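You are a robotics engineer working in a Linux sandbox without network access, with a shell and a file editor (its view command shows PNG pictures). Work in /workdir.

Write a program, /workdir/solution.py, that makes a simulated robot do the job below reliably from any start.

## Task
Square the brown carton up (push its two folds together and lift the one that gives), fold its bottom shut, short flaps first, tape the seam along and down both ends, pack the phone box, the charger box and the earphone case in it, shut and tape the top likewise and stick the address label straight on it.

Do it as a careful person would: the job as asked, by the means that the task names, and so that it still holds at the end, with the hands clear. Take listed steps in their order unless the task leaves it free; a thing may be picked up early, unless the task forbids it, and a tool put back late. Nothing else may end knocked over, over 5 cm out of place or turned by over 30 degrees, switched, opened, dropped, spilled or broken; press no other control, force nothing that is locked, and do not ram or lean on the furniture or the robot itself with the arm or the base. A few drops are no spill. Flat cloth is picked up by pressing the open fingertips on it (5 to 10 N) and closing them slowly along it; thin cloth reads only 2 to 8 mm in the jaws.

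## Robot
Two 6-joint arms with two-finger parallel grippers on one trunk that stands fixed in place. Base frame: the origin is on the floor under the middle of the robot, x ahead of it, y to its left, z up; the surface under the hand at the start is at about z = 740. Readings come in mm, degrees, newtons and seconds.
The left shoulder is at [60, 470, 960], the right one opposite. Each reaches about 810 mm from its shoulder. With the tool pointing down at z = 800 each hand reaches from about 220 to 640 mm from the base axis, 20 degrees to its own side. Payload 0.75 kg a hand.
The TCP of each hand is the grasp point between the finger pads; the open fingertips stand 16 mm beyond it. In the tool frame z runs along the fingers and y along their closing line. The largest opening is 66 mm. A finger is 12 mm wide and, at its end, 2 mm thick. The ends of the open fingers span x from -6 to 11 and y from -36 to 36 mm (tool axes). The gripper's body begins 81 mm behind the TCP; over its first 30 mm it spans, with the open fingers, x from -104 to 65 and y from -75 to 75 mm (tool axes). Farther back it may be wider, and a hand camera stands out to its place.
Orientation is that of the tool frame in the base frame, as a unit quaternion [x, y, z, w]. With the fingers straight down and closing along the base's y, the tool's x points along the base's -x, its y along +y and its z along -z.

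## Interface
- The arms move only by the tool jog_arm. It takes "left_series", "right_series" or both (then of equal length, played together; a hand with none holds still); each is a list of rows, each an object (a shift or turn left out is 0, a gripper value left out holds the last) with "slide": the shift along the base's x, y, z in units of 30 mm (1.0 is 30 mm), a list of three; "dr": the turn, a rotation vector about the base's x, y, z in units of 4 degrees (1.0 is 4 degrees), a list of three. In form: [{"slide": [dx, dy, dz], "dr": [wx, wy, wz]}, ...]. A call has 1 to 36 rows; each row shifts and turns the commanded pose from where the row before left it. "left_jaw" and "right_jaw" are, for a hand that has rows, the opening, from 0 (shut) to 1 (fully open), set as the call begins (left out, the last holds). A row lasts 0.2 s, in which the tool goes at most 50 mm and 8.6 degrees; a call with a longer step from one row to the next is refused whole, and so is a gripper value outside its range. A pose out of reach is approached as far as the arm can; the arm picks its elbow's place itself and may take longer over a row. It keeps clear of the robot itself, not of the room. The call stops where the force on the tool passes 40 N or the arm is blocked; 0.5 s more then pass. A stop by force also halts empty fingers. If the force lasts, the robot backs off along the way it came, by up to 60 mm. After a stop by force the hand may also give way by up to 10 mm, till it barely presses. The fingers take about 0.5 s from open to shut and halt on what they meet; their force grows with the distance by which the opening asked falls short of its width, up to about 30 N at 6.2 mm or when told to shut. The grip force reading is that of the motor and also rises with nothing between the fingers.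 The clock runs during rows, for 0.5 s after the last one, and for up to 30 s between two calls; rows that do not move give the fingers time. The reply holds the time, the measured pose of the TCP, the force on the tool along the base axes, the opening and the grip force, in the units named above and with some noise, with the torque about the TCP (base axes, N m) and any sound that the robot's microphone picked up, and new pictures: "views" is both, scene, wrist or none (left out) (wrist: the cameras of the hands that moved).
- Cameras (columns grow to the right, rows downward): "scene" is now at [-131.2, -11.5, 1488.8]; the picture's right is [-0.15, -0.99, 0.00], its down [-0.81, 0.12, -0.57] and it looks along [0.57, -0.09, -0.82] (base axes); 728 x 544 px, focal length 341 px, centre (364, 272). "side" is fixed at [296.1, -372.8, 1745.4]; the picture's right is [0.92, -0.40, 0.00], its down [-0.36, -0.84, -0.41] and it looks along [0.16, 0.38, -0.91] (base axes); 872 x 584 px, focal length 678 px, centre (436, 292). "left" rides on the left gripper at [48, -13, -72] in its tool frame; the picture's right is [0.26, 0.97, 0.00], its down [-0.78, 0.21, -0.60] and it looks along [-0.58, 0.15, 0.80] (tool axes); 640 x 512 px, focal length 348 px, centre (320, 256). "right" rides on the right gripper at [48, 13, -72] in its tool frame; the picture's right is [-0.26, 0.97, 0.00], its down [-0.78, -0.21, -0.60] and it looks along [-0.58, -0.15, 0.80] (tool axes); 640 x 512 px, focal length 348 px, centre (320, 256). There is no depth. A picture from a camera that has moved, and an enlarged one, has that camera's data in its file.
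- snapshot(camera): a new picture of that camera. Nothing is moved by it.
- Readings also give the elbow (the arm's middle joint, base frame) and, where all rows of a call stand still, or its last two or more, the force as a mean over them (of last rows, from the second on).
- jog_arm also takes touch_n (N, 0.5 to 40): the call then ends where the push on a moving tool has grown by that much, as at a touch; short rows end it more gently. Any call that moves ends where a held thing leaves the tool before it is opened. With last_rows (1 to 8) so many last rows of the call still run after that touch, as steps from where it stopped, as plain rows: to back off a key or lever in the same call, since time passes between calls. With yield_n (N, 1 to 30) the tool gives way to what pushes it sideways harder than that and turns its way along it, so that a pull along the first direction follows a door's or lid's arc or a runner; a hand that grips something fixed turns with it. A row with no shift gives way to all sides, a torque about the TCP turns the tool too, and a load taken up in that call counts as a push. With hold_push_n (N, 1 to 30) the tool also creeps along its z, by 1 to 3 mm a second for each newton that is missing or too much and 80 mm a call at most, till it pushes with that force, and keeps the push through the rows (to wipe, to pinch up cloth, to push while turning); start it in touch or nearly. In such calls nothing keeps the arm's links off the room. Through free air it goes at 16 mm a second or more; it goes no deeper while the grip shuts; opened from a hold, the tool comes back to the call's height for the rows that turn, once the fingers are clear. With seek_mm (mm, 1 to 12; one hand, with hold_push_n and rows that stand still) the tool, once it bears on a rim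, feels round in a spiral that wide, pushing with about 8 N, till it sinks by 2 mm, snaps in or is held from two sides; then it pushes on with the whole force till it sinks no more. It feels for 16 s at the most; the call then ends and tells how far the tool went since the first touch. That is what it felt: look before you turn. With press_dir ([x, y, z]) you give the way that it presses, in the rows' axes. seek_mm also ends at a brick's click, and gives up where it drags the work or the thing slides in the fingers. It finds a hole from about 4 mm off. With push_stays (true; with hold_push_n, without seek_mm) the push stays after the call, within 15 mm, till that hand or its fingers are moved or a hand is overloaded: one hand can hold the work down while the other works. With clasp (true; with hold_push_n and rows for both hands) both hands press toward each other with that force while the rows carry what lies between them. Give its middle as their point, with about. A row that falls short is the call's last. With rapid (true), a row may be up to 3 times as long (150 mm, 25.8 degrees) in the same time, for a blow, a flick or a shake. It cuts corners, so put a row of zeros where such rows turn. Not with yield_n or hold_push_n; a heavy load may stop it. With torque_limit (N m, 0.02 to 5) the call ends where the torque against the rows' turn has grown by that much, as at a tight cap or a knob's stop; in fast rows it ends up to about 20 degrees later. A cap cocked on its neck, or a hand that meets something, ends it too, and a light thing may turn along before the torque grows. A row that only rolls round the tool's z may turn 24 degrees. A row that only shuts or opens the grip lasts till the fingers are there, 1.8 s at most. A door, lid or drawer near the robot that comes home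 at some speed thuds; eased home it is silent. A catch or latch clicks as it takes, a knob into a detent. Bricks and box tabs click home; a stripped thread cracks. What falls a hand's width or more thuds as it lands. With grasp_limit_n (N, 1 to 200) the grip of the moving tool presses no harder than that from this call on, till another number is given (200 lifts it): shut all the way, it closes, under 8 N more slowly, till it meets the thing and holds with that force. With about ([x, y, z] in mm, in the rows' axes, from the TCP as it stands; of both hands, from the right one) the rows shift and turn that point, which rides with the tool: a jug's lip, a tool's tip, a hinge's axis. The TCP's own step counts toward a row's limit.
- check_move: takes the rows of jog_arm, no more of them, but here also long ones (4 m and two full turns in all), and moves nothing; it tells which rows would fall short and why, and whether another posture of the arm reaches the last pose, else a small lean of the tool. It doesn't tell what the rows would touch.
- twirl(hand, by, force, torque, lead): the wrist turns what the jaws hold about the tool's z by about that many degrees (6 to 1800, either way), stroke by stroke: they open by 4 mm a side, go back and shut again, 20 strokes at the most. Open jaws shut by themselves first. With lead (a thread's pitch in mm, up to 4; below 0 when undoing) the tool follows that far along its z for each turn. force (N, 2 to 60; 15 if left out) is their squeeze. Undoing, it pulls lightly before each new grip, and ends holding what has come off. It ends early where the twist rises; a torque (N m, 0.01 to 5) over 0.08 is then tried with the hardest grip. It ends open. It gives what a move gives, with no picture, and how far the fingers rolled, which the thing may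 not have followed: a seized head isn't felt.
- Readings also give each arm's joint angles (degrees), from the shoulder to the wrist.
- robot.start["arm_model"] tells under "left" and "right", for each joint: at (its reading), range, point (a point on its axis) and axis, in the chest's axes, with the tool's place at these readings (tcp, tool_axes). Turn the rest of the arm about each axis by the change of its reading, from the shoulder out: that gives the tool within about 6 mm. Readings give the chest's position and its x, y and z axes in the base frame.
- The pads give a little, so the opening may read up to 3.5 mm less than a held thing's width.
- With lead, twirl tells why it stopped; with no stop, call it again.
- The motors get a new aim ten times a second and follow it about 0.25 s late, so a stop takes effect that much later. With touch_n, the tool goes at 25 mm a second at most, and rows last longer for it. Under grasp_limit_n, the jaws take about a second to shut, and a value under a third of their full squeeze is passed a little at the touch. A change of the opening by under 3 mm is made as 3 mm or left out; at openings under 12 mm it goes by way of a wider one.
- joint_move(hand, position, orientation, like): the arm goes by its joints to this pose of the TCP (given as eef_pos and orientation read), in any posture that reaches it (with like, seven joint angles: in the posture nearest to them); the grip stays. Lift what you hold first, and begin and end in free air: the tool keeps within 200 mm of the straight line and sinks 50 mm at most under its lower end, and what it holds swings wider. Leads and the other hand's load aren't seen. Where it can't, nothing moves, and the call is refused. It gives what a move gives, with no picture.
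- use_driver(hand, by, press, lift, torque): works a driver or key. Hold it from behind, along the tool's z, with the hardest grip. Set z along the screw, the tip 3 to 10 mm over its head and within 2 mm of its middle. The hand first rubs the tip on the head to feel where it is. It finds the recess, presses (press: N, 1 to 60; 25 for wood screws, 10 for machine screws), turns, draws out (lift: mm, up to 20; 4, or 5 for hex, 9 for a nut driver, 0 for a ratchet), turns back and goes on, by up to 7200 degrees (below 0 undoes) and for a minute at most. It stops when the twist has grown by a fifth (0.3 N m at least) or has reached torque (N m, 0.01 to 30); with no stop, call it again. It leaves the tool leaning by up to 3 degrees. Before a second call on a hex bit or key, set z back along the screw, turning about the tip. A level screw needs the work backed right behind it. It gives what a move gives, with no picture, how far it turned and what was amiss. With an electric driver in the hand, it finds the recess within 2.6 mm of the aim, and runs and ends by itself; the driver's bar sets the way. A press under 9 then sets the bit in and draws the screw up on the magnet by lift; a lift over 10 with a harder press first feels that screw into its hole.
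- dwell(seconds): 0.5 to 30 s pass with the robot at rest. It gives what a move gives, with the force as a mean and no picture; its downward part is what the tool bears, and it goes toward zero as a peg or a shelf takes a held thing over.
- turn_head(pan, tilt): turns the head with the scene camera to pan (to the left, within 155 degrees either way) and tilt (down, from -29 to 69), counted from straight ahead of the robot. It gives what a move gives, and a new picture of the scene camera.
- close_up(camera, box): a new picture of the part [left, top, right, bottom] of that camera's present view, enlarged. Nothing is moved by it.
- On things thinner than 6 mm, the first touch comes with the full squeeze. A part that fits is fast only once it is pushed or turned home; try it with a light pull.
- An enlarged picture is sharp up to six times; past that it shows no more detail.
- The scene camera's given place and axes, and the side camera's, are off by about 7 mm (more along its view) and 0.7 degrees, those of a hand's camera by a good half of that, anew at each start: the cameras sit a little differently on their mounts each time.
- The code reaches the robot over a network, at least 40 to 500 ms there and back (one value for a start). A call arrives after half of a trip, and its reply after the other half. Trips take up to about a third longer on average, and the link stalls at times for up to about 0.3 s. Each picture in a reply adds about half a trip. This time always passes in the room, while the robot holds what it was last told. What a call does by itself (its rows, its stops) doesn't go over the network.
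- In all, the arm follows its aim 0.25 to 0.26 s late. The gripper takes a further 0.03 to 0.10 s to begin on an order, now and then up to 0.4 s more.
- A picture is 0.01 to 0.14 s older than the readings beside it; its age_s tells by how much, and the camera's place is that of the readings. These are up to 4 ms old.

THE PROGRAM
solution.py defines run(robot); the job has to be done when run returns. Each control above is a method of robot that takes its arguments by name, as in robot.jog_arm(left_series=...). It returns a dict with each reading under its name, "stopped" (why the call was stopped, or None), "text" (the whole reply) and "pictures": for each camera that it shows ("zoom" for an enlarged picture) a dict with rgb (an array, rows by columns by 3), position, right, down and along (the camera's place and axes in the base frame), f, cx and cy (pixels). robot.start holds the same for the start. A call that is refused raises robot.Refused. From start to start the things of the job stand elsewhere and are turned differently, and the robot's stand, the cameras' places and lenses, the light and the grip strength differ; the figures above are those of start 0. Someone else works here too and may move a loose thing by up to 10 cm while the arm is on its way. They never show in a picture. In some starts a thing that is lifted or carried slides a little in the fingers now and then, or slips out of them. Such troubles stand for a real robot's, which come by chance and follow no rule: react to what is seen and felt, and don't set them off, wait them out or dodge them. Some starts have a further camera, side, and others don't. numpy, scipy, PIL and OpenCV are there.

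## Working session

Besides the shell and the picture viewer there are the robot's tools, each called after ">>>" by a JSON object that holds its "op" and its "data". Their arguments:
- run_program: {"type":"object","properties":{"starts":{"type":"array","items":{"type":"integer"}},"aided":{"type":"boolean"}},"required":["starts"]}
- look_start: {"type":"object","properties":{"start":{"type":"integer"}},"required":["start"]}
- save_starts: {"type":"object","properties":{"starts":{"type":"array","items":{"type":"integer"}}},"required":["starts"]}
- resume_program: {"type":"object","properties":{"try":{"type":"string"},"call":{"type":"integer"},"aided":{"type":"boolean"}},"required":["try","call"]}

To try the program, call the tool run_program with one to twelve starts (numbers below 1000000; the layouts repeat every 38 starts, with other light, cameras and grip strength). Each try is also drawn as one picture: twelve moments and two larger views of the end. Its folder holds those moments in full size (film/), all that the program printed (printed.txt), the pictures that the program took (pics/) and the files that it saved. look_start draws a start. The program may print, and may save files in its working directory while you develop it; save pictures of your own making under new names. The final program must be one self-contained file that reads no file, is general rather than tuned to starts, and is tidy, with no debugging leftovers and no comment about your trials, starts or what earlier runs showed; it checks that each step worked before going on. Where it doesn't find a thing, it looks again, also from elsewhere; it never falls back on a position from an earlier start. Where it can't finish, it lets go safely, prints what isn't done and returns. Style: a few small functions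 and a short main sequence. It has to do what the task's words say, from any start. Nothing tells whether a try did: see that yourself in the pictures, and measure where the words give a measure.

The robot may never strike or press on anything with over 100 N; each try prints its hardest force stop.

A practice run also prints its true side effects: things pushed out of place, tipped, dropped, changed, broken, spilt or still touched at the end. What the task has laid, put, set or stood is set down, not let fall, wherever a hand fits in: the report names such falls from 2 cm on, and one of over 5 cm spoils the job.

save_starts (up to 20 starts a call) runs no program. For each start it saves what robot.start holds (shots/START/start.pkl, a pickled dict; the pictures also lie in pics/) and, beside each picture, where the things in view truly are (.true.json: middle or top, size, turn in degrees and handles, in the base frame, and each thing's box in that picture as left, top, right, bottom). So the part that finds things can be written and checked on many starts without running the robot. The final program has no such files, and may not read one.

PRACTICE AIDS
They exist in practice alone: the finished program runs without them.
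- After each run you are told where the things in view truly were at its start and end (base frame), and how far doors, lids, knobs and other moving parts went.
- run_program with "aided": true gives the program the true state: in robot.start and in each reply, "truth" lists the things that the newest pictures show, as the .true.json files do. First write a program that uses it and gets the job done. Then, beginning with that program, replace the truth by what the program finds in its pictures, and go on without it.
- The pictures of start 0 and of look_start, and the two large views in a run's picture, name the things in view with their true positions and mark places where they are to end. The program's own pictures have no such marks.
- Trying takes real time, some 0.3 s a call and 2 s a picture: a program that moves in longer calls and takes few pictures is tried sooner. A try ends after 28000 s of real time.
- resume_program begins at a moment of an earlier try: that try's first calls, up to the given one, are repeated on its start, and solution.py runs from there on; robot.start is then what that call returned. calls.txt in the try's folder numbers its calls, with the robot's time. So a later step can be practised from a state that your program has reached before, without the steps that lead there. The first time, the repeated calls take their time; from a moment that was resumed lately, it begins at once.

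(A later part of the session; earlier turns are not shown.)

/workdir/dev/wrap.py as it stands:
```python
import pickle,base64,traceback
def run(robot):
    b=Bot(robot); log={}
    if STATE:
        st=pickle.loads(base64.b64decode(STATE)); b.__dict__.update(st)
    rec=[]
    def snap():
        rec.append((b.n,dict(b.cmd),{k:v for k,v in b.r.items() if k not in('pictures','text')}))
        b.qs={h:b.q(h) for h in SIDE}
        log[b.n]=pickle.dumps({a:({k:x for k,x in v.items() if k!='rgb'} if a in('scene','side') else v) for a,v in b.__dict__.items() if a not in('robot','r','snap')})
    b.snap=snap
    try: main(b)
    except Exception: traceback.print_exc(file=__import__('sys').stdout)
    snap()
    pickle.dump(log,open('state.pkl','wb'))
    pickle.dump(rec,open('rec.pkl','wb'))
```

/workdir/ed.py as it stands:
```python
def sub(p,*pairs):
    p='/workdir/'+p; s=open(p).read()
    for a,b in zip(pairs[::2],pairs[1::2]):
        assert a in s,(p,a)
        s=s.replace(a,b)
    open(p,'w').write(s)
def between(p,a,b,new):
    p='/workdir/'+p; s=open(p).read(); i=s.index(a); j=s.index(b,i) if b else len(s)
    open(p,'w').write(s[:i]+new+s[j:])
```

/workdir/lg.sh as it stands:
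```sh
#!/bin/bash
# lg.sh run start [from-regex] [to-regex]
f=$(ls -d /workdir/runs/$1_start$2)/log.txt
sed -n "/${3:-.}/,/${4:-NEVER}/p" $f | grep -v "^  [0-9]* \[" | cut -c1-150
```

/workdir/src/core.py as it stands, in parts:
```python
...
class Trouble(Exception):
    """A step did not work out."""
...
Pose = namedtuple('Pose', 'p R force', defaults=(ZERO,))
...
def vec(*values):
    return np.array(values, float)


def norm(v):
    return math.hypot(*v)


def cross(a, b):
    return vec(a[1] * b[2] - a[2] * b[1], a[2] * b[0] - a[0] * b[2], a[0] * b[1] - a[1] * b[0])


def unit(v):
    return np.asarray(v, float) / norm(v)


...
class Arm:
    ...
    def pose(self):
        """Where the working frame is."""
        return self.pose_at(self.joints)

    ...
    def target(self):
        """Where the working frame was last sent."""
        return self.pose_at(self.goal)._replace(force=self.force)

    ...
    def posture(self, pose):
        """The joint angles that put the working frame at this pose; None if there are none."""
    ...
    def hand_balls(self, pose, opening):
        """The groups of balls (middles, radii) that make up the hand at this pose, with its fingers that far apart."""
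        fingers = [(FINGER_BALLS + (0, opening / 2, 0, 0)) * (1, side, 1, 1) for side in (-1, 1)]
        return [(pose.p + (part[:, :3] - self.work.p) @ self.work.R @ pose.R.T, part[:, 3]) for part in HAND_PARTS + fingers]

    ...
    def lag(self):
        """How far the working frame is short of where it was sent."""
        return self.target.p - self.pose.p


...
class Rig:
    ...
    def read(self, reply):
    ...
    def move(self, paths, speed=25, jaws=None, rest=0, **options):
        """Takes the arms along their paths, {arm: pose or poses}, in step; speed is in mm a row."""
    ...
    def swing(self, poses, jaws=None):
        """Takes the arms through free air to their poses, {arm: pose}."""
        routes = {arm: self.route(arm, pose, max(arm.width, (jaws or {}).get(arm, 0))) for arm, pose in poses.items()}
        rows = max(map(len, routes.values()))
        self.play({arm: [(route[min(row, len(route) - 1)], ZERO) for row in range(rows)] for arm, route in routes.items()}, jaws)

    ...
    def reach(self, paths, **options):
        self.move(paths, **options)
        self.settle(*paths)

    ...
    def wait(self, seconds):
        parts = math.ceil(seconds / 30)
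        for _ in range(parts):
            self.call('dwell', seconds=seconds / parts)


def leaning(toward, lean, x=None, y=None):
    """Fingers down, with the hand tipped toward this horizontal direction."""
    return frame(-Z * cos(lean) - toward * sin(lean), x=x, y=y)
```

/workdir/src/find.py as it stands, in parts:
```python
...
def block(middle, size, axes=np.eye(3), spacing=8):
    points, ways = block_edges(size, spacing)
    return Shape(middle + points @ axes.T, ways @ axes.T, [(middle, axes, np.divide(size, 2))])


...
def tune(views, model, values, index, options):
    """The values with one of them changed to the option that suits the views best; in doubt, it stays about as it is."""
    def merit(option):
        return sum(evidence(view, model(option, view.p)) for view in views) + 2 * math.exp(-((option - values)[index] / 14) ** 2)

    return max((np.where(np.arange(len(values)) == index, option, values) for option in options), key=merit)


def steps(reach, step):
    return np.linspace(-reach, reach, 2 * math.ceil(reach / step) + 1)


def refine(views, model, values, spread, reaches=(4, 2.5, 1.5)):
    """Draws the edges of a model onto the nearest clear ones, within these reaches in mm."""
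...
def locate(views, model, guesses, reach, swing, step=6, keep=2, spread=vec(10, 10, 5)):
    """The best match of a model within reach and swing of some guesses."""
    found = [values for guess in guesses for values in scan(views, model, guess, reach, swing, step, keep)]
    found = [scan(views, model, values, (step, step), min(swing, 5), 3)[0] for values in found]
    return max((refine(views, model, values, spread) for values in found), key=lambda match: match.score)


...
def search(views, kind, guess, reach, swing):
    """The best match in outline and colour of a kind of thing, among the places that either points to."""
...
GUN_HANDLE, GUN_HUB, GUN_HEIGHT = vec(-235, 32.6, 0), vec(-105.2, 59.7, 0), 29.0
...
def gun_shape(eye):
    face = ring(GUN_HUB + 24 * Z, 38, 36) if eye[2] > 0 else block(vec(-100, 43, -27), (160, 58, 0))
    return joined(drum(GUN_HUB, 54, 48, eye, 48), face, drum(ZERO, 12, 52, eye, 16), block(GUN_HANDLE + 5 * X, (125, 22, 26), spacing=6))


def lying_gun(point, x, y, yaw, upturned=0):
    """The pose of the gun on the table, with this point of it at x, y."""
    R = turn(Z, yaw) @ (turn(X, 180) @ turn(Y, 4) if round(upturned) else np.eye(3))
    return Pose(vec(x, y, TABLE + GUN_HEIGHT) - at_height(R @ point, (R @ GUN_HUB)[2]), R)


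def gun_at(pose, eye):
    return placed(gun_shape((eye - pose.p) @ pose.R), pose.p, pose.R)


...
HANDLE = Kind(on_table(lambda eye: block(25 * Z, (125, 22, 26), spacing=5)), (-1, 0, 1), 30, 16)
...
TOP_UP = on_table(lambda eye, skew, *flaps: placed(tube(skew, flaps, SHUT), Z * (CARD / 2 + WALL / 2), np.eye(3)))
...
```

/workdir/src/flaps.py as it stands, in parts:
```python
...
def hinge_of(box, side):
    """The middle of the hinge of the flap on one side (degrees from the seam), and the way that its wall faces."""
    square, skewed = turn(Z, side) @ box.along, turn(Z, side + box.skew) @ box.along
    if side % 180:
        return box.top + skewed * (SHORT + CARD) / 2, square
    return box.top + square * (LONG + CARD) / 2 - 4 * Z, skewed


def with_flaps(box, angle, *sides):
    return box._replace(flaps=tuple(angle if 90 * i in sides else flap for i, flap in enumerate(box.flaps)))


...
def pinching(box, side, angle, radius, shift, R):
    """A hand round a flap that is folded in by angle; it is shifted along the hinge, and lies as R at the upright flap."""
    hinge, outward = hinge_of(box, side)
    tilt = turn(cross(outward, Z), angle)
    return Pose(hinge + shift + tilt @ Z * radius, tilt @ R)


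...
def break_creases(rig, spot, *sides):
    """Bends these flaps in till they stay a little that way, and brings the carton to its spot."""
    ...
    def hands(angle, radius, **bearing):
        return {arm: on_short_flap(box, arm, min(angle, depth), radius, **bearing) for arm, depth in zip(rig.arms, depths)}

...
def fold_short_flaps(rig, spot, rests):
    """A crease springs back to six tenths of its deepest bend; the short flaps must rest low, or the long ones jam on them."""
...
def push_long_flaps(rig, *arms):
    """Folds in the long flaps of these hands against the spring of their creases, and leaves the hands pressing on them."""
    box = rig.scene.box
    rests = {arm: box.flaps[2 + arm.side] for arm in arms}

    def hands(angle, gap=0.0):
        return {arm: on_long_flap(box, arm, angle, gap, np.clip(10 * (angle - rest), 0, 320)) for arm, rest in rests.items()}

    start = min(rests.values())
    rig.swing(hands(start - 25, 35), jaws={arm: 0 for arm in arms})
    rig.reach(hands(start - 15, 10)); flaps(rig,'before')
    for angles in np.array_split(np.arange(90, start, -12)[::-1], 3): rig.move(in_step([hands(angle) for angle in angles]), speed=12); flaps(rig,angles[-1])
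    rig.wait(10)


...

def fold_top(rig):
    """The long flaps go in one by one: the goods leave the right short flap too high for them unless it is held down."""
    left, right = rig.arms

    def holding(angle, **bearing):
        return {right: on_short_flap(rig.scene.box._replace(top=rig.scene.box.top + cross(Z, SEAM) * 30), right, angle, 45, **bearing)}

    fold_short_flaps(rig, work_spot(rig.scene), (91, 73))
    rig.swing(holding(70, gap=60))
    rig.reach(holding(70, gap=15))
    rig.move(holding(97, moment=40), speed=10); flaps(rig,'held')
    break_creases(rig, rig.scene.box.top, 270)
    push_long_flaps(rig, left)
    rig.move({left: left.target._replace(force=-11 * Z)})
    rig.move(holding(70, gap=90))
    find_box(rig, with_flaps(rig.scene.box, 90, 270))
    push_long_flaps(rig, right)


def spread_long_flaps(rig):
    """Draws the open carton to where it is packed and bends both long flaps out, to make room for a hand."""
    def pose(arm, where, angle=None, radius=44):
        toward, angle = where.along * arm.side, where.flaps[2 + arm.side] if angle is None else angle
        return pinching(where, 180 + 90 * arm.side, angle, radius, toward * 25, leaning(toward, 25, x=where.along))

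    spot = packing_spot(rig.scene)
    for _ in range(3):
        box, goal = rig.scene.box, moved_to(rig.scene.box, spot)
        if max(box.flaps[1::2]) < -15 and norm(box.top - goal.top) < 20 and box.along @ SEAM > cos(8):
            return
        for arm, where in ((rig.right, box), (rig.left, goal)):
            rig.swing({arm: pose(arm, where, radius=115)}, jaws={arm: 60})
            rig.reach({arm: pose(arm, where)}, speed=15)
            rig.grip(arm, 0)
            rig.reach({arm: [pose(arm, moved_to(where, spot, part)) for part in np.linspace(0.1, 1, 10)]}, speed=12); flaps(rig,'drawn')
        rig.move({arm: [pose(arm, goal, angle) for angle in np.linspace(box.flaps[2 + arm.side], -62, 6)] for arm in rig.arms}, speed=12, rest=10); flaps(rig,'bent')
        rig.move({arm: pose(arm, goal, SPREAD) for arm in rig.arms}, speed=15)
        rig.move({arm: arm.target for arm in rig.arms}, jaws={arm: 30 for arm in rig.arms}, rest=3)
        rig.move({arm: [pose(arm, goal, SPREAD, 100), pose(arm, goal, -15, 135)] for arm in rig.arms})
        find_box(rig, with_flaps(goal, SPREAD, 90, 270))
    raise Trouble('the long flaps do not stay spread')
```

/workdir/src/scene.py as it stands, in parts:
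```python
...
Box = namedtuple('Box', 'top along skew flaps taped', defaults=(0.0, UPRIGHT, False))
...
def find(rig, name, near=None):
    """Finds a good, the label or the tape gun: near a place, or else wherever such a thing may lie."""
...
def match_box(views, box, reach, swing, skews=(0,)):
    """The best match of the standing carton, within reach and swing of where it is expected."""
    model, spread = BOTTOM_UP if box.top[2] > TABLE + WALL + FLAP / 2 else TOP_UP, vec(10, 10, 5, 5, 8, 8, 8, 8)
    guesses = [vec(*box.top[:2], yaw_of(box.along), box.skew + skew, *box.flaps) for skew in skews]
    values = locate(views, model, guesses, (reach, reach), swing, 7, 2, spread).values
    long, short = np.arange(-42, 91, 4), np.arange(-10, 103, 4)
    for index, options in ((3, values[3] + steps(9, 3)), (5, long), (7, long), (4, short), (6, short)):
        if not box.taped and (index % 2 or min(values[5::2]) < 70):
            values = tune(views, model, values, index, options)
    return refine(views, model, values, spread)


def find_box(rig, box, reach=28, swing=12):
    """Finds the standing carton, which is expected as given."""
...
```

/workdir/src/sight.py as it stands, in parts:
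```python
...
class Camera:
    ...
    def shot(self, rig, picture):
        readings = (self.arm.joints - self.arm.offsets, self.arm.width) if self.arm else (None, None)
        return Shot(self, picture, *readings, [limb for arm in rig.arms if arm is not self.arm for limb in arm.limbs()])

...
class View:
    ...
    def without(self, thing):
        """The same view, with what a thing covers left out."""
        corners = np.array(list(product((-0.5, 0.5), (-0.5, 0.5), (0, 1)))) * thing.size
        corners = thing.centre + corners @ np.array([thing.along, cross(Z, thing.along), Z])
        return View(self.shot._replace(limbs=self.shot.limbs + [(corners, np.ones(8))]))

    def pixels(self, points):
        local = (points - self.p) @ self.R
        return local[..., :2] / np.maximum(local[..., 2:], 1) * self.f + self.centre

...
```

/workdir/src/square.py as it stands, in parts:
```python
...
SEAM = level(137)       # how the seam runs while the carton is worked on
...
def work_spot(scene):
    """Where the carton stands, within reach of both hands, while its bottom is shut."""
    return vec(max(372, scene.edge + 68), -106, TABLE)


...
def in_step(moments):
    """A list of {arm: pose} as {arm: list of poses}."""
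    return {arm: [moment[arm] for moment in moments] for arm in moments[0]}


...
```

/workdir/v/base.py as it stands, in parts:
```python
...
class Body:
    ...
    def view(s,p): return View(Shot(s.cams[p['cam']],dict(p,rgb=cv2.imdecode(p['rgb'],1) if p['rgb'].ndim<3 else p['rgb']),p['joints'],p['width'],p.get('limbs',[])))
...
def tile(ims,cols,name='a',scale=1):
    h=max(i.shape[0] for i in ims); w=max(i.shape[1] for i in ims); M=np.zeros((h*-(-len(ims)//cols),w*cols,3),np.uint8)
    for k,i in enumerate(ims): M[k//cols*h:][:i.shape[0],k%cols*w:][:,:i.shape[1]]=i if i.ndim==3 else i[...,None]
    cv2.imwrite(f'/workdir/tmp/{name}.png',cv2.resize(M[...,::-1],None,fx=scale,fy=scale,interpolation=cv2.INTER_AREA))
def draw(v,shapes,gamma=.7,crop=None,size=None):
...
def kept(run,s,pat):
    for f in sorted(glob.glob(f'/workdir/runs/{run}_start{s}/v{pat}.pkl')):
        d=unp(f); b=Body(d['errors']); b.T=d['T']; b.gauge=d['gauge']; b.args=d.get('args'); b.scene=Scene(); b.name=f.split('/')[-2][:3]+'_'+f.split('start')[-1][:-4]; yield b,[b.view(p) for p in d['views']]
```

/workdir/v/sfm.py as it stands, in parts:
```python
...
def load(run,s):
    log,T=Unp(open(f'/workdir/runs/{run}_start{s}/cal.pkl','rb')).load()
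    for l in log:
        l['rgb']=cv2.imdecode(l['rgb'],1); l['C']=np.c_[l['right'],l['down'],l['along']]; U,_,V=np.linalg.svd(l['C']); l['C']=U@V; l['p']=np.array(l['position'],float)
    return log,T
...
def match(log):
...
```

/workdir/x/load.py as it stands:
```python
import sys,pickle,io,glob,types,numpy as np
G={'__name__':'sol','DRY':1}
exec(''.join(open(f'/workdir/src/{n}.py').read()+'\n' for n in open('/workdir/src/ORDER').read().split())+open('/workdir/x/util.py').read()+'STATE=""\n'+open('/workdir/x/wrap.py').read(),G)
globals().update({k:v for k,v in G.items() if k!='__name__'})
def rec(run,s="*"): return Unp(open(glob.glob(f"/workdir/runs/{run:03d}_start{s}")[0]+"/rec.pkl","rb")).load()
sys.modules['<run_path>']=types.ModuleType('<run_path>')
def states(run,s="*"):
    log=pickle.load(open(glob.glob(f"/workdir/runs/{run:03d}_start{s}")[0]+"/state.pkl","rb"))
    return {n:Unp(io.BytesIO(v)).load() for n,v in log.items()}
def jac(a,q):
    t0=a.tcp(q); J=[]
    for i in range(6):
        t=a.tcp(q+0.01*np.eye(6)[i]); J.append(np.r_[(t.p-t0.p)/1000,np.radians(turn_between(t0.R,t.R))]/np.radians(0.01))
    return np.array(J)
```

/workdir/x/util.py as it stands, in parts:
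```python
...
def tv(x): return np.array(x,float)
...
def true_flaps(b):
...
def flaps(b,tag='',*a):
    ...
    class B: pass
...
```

```bash
cd /workdir; grep -h "tape \[" runs/127_start{3,5,12,19,28,35}/log.txt; cat > v/tp.py <<'E'
exec(open('/workdir/v/base.py').read())
ims=[]
for s in (5,3):
    for b,vs in kept(127,s,'*_tape'):
        if b.args is None: continue
        P=np.array(b.args[0]); v=vs[0]
        ims.append(draw(v,[],crop=(P.mean(0),150 if len(P)>5 else 90),size=400))
tile(ims[:9],3)
E
python3 v/tp.py
```

```text
   tape [22 20 18 17 17 17 17 16 14 12 8 4 4 -3 -7 -11 -15]
   tape [13 14 15]
   tape [22 22 22]
   tape [22 20 18 18 17 17 16 16 14 10 6 3 2 -5 -8 -12 -17]
   tape [20 19 19]
   tape [22 22 23]
   tape [21 20 20 18 18 18 17 17 17 15 15 14 13 12 8 4 0]
   tape [23 23 23]
   tape [19 18 20]
   tape [22 19 19 20 19 20 20 19 20 17 17 17 17 18 17 16 15]
   tape [21 23 23]
   tape [21 20 21]
   tape [21 18 17 18 17 19 18 18 19 16 15 14 12 14 14 12 10]
   tape [20 20 19]
   tape [21 20 20]
   tape [23 21 20 19 19 20 19 18 19 16 16 16 15 15 14 13 12]
   tape [20 21 23]
   tape [19 19 20]
   tape [20 20 21 20 20 19 20 19 19 18 18 17 17 17 19 18 17]
   tape [26 25 23]
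   tape [21 20 21]
   tape [22 20 19 18 18 19 18 17 17 14 14 14 13 13 12 11 11]
   tape [18 17 18]
   tape [22 22 22]
   tape [20 20 20 20 20 19 20 19 19 18 17 16 18 17 17 17 16]
   tape [23 24 20]
   tape [22 22 23]
```

View /workdir/tmp/a.png

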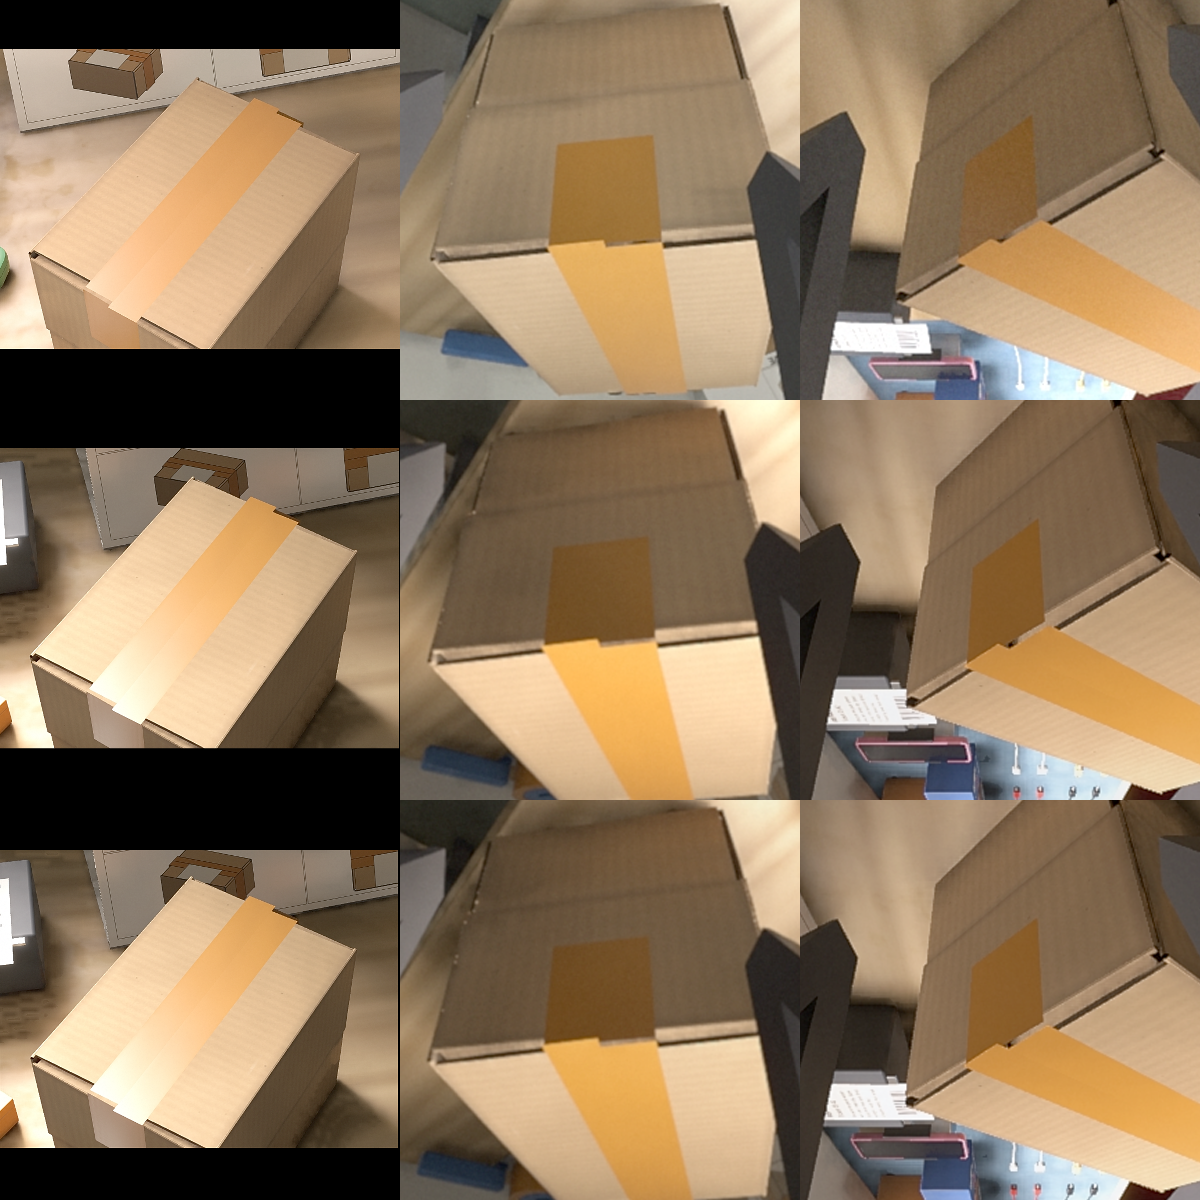

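```bash
cd /workdir; cat > v/tp.py <<'E'
exec(open('/workdir/v/base.py').read())
np.set_printoptions(linewidth=200)
def m(view,points,across,offs):
    rows = np.array([[point + across * aside for aside in offs] for point in points])
    shades = cv2.remap(cv2.GaussianBlur(np.log(view.rgb + np.float32(12)), (0, 0), 2), np.float32(view.pixels(rows)), None, cv2.INTER_LINEAR)
    return np.linalg.norm(shades[:, :2] - shades[:, 2:],axis=-1).min(1)
for run,ss in ((127,(5,3,12,19,28,35)),(125,(4,8,35))):
  for s in ss:
    o=[]
    for b,vs in kept(run,s,'*_tape'):
        if b.args is None: continue
        v=vs[0]; o.append(f"{v.shot.camera.name[0]} {m(v,*b.args,(-13,13,-36,36)).min()*100:.0f}/{m(v,*b.args,(-59,59,-36,36)).max()*100:.0f}")
    print(run,s,*o,sep='  ')
E
python3 v/tp.py
```

```text
127  5  s 6/4  l 65/4  r 25/3
127  3  s 6/4  l 47/4  r 61/5  s 5/4  l 52/7  r 60/7
127  12  s 18/8  l 69/3  r 32/2
127  19  s 10/9  l 38/3  r 55/7
127  28  s 9/4  l 62/7  r 38/1  s 28/2  l 65/27  r 40/3
127  35  s 9/4  l 68/1  r 56/3  s 27/5  l 55/7  r 54/2
125  4  s 15/6  l 66/3  r 50/5  s 37/5  l 61/7  r 55/4
125  8  s 10/4  l 65/9  r 45/4  s 32/5  l 62/5  r 44/2
125  35  s 9/3  l 70/3  r 56/3
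```

```bash
cd /workdir; cat > v/slip.py <<'E'
exec(open('/workdir/x/load.py').read())
import re
for f in sorted(glob.glob('/workdir/runs/1[0-9][0-9]_start*/log.txt')):
    for l in open(f):
        if l.startswith('STOP') and 'left the tool' in l:
            n=int(l.split()[1]); run,s=f.split('/')[-2].split('_start')
            try:
                S=states(int(run),s)
            except Exception as e: print(f,n,'nostate'); continue
            k0=max(k for k in S if k<n); k1=min(k for k in S if k>=n); a=S[k0]; b=S[k1]
            arm='left' if 'left hand' in l else 'right'
            print(run,s,n,l.split('stopped in')[1][:22],'t',a['r']['time'],'from',np.round(a[arm].pose.p),'w',a[arm].width,'to',b['r'][arm+'_eef_pos'],b[arm].width)
            for k,t in b['T'].items():
                if k in a['T'] and 'centre' in t and norm(tv(t['centre'])-a['T'][k]['centre'])>3: print('     ',k,a['T'][k]['centre'],t['centre'],t.get('tilt'))
E
python3 v/slip.py; sed -n '76p;77p' runs/127_start3/calls.txt | cut -c1-300; grep -c . runs/127_start3/calls.txt
```

```text
125 28 243  row 27 (right hand):  t 664.4 from [ 537. -529.  755.] w 21.8 to [523.1, -347.6, 1141.6] 0.0
      front bottom flap [403.0, -80.0, 912.0] [403.0, -80.0, 916.0] None
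127 3 76  row 4 (left hand): th t 181.4 from [315.  62. 756.] w 57.0 to [310.7, 68.3, 818.5] 17.3
127 3 498  row 8 (right hand): t t 1162.9 from [ 503. -598.  752.] w 21.9 to [473.6, -614.6, 814.1] 0.0
      blue tape gun [546.0, -579.0, 769.0] [524.0, -590.0, 769.0] 0
127 35 390  row 4 (left hand): th t 1038.8 from [366. 143. 754.] w 57.0 to [354.9, 135.4, 822.7] 16.2
76 184.2 s jog_arm
77 186.2 s jog_arm
560
```

```bash
cd /workdir; cat v/fg.py; cat > v/fg2.py <<'E'
exec(open('/workdir/v/base.py').read())
ims=[]
for b,vs in kept(127,3,'*_fallen'):
    ims.append(draw(vs[0],[]))
import os
f=sorted(glob.glob('/workdir/runs/127_start3/film/*.png')); print(f)
tile(ims[:2],2)
E
python3 v/fg2.py; ./lg.sh 127 3 "^506" "^551" | head -5;  sed -n '/^506/,/^551/p' runs/127_start3/log.txt | cut -c1-170
```

```text
exec(open('/workdir/v/base.py').read())
S=states(125,28)
for b,vs in kept(125,28,'272_tape'):
    g=b.T['blue tape gun']; b.scene.carton=S[272]['scene'].carton
    for views in ([vs[0]],vs,[vs[1]]):
        def ms(rig,name,p,r,f):
            t=time.time(); m=f(views); print(m,round(time.time()-t)); return m.values
        G['make_sure']=ms; find_fallen_gun(b)
    print(g['handles'],g['yaw'])
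['/workdir/runs/127_start3/film/00_0s.png', '/workdir/runs/127_start3/film/01_40s.png', '/workdir/runs/127_start3/film/02_82s.png', '/workdir/runs/127_start3/film/03_117s.png', '/workdir/runs/127_start3/film/04_190s.png', '/workdir/runs/127_start3/film/05_270s.png', '/workdir/runs/127_start3/film/06_376s.png', '/workdir/runs/127_start3/film/07_543s.png', '/workdir/runs/127_start3/film/08_804s.png', '/workdir/runs/127_start3/film/09_943s.png', '/workdir/runs/127_start3/film/10_1108s.png', '/workdir/runs/127_start3/film/11_1269s.png']
506 fallen [445 -620 769] -173 1 [434 -619 769] 8 0
  513 tail r [463 -618 753] lag [-1 -1 -4] [8 -1 5] 22
STOP 515 stopped in row 8 (right hand): the arm was blocked; the commanded pose is now the measured one
Trouble: stopped in row 8 (right hand): the arm was blocked; the commanded pose is now the measured one
RETRY 515 stopped in row 8 (right hand): the arm was blocked; the comm move:329 < hoist_home:1800 < bring_gun_home:1812 < look_again:2144
506 fallen [445 -620 769] -173 1 [434 -619 769] 8 0
  513 tail r [463 -618 753] lag [-1 -1 -4] [8 -1 5] 22
STOP 515 stopped in row 8 (right hand): the arm was blocked; the commanded pose is now the measured one
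Trouble: stopped in row 8 (right hand): the arm was blocked; the commanded pose is now the measured one
RETRY 515 stopped in row 8 (right hand): the arm was blocked; the comm move:329 < hoist_home:1800 < bring_gun_home:1812 < look_again:2144
  515 at l [275 519 1071] lag [0 0 0] [1 0 2] 66 r [243 -620 1001] lag [0 0 0] [-2 2 -4] 22
TEXT 548 heard: thud, thud
551 box [375 -101] 139 -3 [84 90 108 92] 44 e [0 -1] 0 th 87 [-12 0 16 2]
```

View /workdir/tmp/a.png

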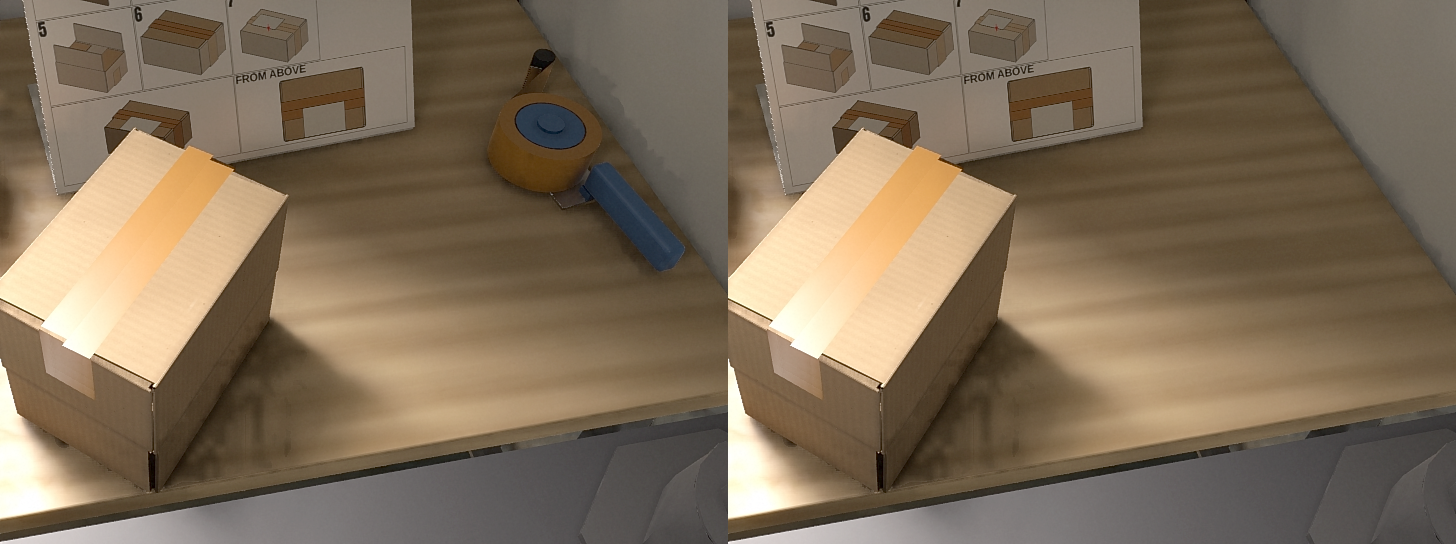

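```bash
cd /workdir; cat > v/fg2.py <<'E'
exec(open('/workdir/v/base.py').read())
ims=[]
def model(values, eye): return gun_at(lying_gun(GUN_HANDLE, *values), eye)
S=states(125,28)
cases=[(b,vs,b.args[0]) for b,vs in kept(127,3,'*_fallen')]+[(b,[vs[0]],S[272]['scene'].carton) for b,vs in kept(125,28,'272_tape')]
for b,vs,c in cases:
    views=[v.without(c) for v in vs]; g=b.T['blue tape gun']; print(b.name,len(vs),g['handles'],g['yaw'],g['tilt'])
    (x, y, yaw), score = search(views, HANDLE, vec(440,-340,0), (230, 300), 90); print(x,y,yaw,score)
    sh=[]
    for about, upturned in product((0, 180), (0, 1)):
        m=locate(views, model, [vec(x, y, yaw + about, upturned)], (16, 16), 6, 4, 1, vec(10, 10, 5, 0.1)); print('  ',m); sh.append((model,m.values))
    ims.append(draw(views[0],sh,crop=(vec(x,y,770),260),size=500))
tile(ims,4)
E
python3 v/fg2.py
```

```text
127_3/v506_fallen 1 [[434.0, -619.0, 769.0]] 8.0 0
455.77960224911374 -622.3593504190468 8.049039079116012 0.3540125080183441
   Match(values=array([ 451.59, -618.75,   10.17,    0.  ]), score=np.float64(0.15583110934912914))
   Match(values=array([ 458.95, -626.58,   11.52,    1.  ]), score=np.float64(0.15072717853620943))
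   Match(values=array([ 444.68, -620.39,  187.35,    0.  ]), score=np.float64(0.222345433645321))
   Match(values=array([ 455.94, -626.94,  183.63,    1.  ]), score=np.float64(0.16470079776574198))
127_3/v552_fallen 1 [[242.0, -623.0, 954.0]] 23.0 55
660.9223950388886 -269.27747085521725 -10.539289706329935 0.3751065114910621
   Match(values=array([ 664.13, -269.71,  -11.91,    0.  ]), score=np.float64(0.1400190894154535))
   Match(values=array([ 665.02, -270.91,  -10.38,    1.  ]), score=np.float64(0.18391369784938089))
   Match(values=array([ 664.11, -269.48,  169.3 ,    0.  ]), score=np.float64(0.1952073517106092))
   Match(values=array([ 679.09, -273.33,  168.94,    1.  ]), score=np.float64(0.19570404756153728))
127_3/v557_fallen 1 [[242.0, -623.0, 954.0]] 23.0 55
666.9729030170291 -322.7293569311845 -13.539848259561333 0.340324503046137
   Match(values=array([ 682.34, -326.96,  -15.65,    0.  ]), score=np.float64(0.13824782376303718))
   Match(values=array([ 671.32, -322.  ,  -11.88,    1.  ]), score=np.float64(0.1432230274451838))
   Match(values=array([ 671.55, -323.09,  166.96,    0.  ]), score=np.float64(0.17278538985497977))
   Match(values=array([ 683.38, -327.29,  166.2 ,    1.  ]), score=np.float64(0.13709926475000533))
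125_28/v272_tape 1 [[323.0, -304.0, 761.0]] 29.0 176
325.3128610229298 -300.5929241351972 27.558677772780264 0.3701339278731857
   Match(values=array([ 312.76, -304.22,   27.3 ,    0.  ]), score=np.float64(0.18970244427017757))
   Match(values=array([ 324.09, -305.04,   29.24,    1.  ]), score=np.float64(0.298523144349414))
   Match(values=array([ 319.91, -300.78,  207.28,    0.  ]), score=np.float64(0.1877941888124136))
   Match(values=array([ 327.49, -303.05,  204.68,    1.  ]), score=np.float64(0.20796059019969632))
```

View /workdir/tmp/a.png

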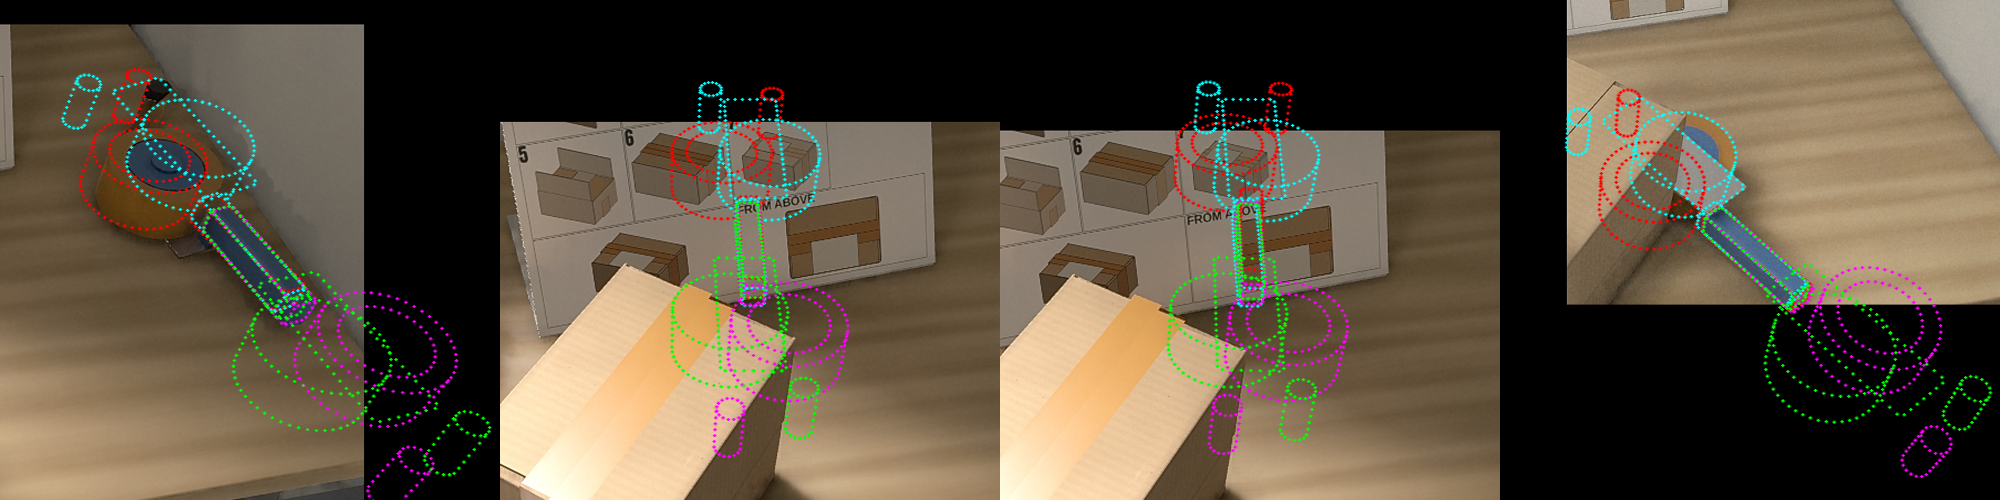

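```bash
cd /workdir; cat > tmp/k1.py <<'E'
exec(open('/workdir/v/base.py').read())
b=Body(); L=b.left
def dist(P,blk):
    m,A,h=blk; d=np.abs((P-m)@A)-h; return np.linalg.norm(np.maximum(d,0),axis=1)+np.minimum(d.max(1),0)
for x in (372,405):
  box=Box(vec(x,-106,838),SEAM)
  for lean,shift,radius in ((38,72,44),(50,78,48),(56,80,50),(62,80,50),(68,80,52),(56,72,52),(62,70,54)):
    o=[]
    for ang in (-30,0,30,50,60,70,76):
        pose=pinching(box,270,ang,radius,SEAM*shift,leaning(SEAM,lean,x=SEAM)); q=L.posture(pose)
        sh=TOP_UP(vec(x,-106,137,0,95,-30,92,ang),vec(0,0,2000)); B=sh.blocks
        M,R=map(np.concatenate,zip(*L.hand_balls(pose,3)))
        c=lambda i:(dist(M,B[i])-R).min()
        o.append(f"{ang}:"+('none' if q is None else '%d/%d/%d/%d'%tuple(q[2:]))+(f" w{c(0):.0f} s{c(1):.0f} n{c(4):.0f}" if ang>=50 else ''))
    print(x,lean,shift,radius,' | '.join(o))
E
python3 tmp/k1.py
```

```text
372 38 72 44 -30:103/67/22/-43 | 0:96/-26/24/38 | 30:85/-56/50/53 | 50:76/-67/66/51 w26 s25 n20 | 60:71/-72/74/48 w5 s5 n4 | 70:67/-77/80/44 w-1 s3 n-20 | 76:64/-80/84/42 w-1 s-3 n-19
372 50 78 48 -30:113/126/17/-100 | 0:107/-81/14/94 | 30:97/-79/42/75 | 50:90/-83/58/66 w28 s27 n38 | 60:86/-85/65/61 w18 s17 n8 | 70:83/-89/72/57 w8 s7 n-9 | 76:81/-91/75/54 w2 s0 n-9
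372 56 80 50 -30:117/153/22/-125 | 0:111/-114/18/127 | 30:102/-92/41/88 | 50:96/-92/56/75 w27 s26 n46 | 60:92/-94/63/69 w18 s17 n19 | 70:89/-96/69/63 w9 s8 n8 | 76:87/-97/72/60 w2 s1 n8
372 62 80 50 -30:119/169/29/-139 | 0:114/-133/25/146 | 30:106/-106/42/101 | 50:100/-103/55/84 w25 s24 n53 | 60:98/-103/61/76 w16 s16 n31 | 70:95/-104/67/70 w8 s8 n24 | 76:93/-105/70/66 w2 s1 n24
372 68 80 52 -30:none | 0:117/-143/34/156 | 30:110/-118/45/112 | 50:104/-113/56/92 w24 s23 n59 | 60:102/-112/61/84 w15 s15 n45 | 70:99/-113/65/76 w8 s8 n38 | 76:98/-113/68/72 w2 s2 n38
372 56 72 52 -30:115/151/21/-123 | 0:109/-112/17/124 | 30:100/-91/41/86 | 50:94/-92/56/73 w28 s26 n40 | 60:90/-93/62/67 w17 s16 n13 | 70:87/-96/68/62 w6 s5 n1 | 76:85/-97/72/58 w-0 s-1 n1
372 62 70 54 -30:117/167/28/-138 | 0:112/-132/24/144 | 30:104/-105/42/98 | 50:98/-102/54/82 w26 s25 n44 | 60:95/-102/60/74 w16 s15 n23 | 70:92/-104/66/68 w6 s4 n14 | 76:90/-105/69/64 w-1 s-2 n14
405 38 72 44 -30:96/62/26/-40 | 0:91/-20/25/29 | 30:81/-56/48/49 | 50:73/-68/64/48 w26 s25 n20 | 60:69/-73/71/46 w5 s5 n4 | 70:64/-78/77/43 w-1 s3 n-20 | 76:62/-82/81/40 w-1 s-3 n-19
405 50 78 48 -30:107/113/18/-89 | 0:103/-74/12/83 | 30:94/-79/40/72 | 50:88/-84/55/64 w28 s27 n38 | 60:84/-87/62/60 w18 s17 n8 | 70:81/-91/69/56 w8 s7 n-9 | 76:79/-93/73/53 w2 s0 n-9
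405 56 80 50 -30:111/141/21/-116 | 0:107/-117/14/126 | 30:100/-94/38/86 | 50:94/-94/53/73 w27 s26 n46 | 60:90/-96/60/68 w18 s17 n19 | 70:87/-98/66/62 w9 s8 n8 | 76:86/-100/69/59 w2 s1 n8
405 62 80 50 -30:114/160/27/-133 | 0:110/-139/22/149 | 30:104/-109/39/100 | 50:98/-105/52/83 w25 s24 n53 | 60:96/-106/58/76 w16 s16 n31 | 70:93/-107/64/69 w8 s8 n24 | 76:92/-108/67/66 w2 s1 n24
405 68 80 52 -30:116/172/35/-143 | 0:113/-148/30/159 | 30:107/-122/42/112 | 50:102/-116/53/92 w24 s23 n59 | 60:100/-116/58/84 w15 s15 n45 | 70:98/-116/63/76 w8 s8 n38 | 76:96/-117/66/72 w2 s2 n38
405 56 72 52 -30:109/139/20/-113 | 0:105/-113/13/122 | 30:97/-92/38/84 | 50:91/-94/53/72 w28 s26 n40 | 60:88/-96/59/66 w17 s16 n13 | 70:85/-98/65/61 w6 s5 n1 | 76:83/-100/69/58 w-0 s-1 n1
405 62 70 54 -30:112/158/26/-131 | 0:108/-136/20/146 | 30:101/-107/38/98 | 50:96/-104/51/81 w26 s25 n44 | 60:93/-105/57/74 w16 s15 n23 | 70:90/-107/63/67 w6 s4 n14 | 76:89/-108/66/64 w-1 s-2 n14
```

```bash
cd /workdir; python3 - <<'E'
from ed import *
# top flaps: the right hand bears on the end wall
between('src/flaps.py','def fold_top','def spread_long_flaps','''def on_end_wall(box, height, force=0.0):
    """The right hand's shut fingers across the end wall's edge, where their tips hold the short flap down."""
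    near = cross(Z, box.along)
    toward = unit(0.4 * near - box.along)
    return Pose(hinge_of(box, 180)[0] + box.along * 26 + near * 22 + Z * (height - 4), leaning(toward, 52, x=toward), -force * Z)


def fold_top(rig):
    """The long flaps go in one by one: the goods leave the right short flap too high for them unless it is held down."""
    left, right = rig.arms
    fold_short_flaps(rig, work_spot(rig.scene), (91, 73))
    box = rig.scene.box
    rig.swing({right: on_end_wall(box, 70)}, jaws={right: 0})
    rig.reach({right: on_end_wall(box, 30)})
    rig.move({right: [on_end_wall(box, 0, 3), on_end_wall(box, 0, 12)]}, speed=10); flaps(rig,'held')
    break_creases(rig, box.top, 270)
    push_long_flaps(rig, left)
    rig.move({right: [on_end_wall(box, 0), on_end_wall(box, 90)]})
    find_box(rig, with_flaps(rig.scene.box, 90, 270))
    push_long_flaps(rig, right)


''')
sub('src/flaps.py','''    for angles in np.array_split(np.arange(90, start, -12)[::-1], 3): rig.move(in_step([hands(angle) for angle in angles]), speed=12); flaps(rig,angles[-1])
    rig.wait(10)
''','''    for angles in np.array_split(np.linspace(start, 90, 10)[1:], 3): rig.move(in_step([hands(angle) for angle in angles]), speed=12); flaps(rig,angles[-1])
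    rig.move({arm: arm.target._replace(force=-11 * Z) for arm in arms}, rest=2); flaps(rig,'pressed')
    if max(abs(arm.lag()[2]) for arm in arms) > 14:
        raise Trouble('a long flap does not go down under the fingers')
    rig.wait(10)
''')
sub('src/scene.py','''    long, short = np.arange(-42, 91, 4), np.arange(-10, 103, 4)
    for index, options in ((3, values[3] + steps(9, 3)), (5, long), (7, long), (4, short), (6, short)):
        if not box.taped and (index % 2 or min(values[5::2]) < 70):
            values = tune(views, model, values, index, options)
    return refine(views, model, values, spread)
''','''    expected = refine(views, model, values, spread)
    if box.taped:
        return expected
    long, short = np.arange(-42, 91, 4), np.arange(-10, 103, 4)
    for index, options in ((3, values[3] + steps(9, 3)), (5, long), (7, long), (4, short), (6, short)):
        if index % 2 or min(values[5::2]) < 70:
            values = tune(views, model, values, index, options)
    return max(expected, refine(views, model, values, spread), key=lambda match: match.score)
''')
sub('src/find.py','block(vec(-100, 43, -27), (160, 58, 0))','block(vec(-100, 43, -27), (160, 58, 0), spacing=12)')
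E
cat > v/mb.py <<'E'
exec(open('/workdir/v/base.py').read())
np.set_printoptions(precision=0,linewidth=200)
import re
n=0
for run,s in [a.split('_') for a in sys.argv[1:]]:
  for b,vs in kept(run,s,'*_box'):
    if 'brown carton' not in b.T: continue
    box=b.args[0]; b.scene.box=box
    try: tf=np.array(true_flaps(b))
    except Exception: continue
    m=match_box(vs,*b.args); e=m.values[4:]-tf; n+=1
    if min(tf[1::2])>70: e[::2]=0
    if abs(e).max()>5: print(b.name,np.array(box.flaps),'true',tf,'got',m.values[4:],round(m.score*100))
print(n)
E
(python3 v/mb.py 127_12 127_28 127_5 > tmp/o1.txt & python3 v/mb.py 127_35 127_3 127_19 > tmp/o2.txt; wait); cat tmp/o1.txt tmp/o2.txt
```

```text
127_12/v503_box [90 90 90 90] true [95.  1. 79. 15.] got [82. 92. 90. 92.] 30
127_12/v544_box [87. 90. 91. 88.] true [95. 53. 89. 53.] got [84. 53. 89. 53.] 49
127_12/v563_box [87. 90. 91. 89.] true [95. 53. 89. 53.] got [84. 53. 89. 53.] 50
127_28/v589_box [90 90 90 90] true [95. 90. 90. 90.] got [83. 85. 98. 87.] 33
127_28/v642_box [83. 85. 98. 87.] true [95. 90. 90. 90.] got [ 76.  86. 100.  85.] 33
68
127_19/v447_box [ 95. -31.  98.  90.] true [ 95. -30.  80.  14.] got [ 95. -30.  80.  90.] 40
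127_19/v457_box [90 90 90 90] true [95.  1. 80. 14.] got [11. -1. 81. 14.] 35
127_19/v472_box [11. -1. 81. 14.] true [ 95. -48.  80.  28.] got [ 7. 79. 79. 90.] 8
127_19/v473_box [11. -1. 81. 14.] true [ 95. -48.  80.  28.] got [ 49.  14. 100.  -2.] 10
127_19/v476_box [11. -1. 81. 14.] true [ 95. -48.  80.  28.] got [14. 30. 79. 12.] 7
127_19/v479_box [11. -1. 81. 14.] true [ 94. -45.  80.  28.] got [100.  -2.  76.  42.] 13
127_19/v483_box [11. -1. 81. 14.] true [ 94. -44.  80.  27.] got [ 7. 94. 80. 75.] 8
127_19/v484_box [11. -1. 81. 14.] true [ 94. -44.  80.  27.] got [48. 71. 84.  3.] 10
127_19/v487_box [11. -1. 81. 14.] true [ 94. -44.  80.  27.] got [11.  0. 82. 15.] 7
127_19/v490_box [11. -1. 81. 14.] true [ 94. -45.  80.  27.] got [105.  -6.  74.  37.] 14
127_19/v494_box [11. -1. 81. 14.] true [ 94. -45.  80.  27.] got [ 9. 91. 78. 91.] 7
127_19/v495_box [11. -1. 81. 14.] true [ 94. -45.  80.  27.] got [10.  0. 84. 15.] 7
127_19/v498_box [11. -1. 81. 14.] true [ 94. -45.  80.  26.] got [63. 31. 82. 12.] 10
127_19/v501_box [11. -1. 81. 14.] true [ 94. -46.  80.  26.] got [105.  -6.  73.  38.] 13
84
```

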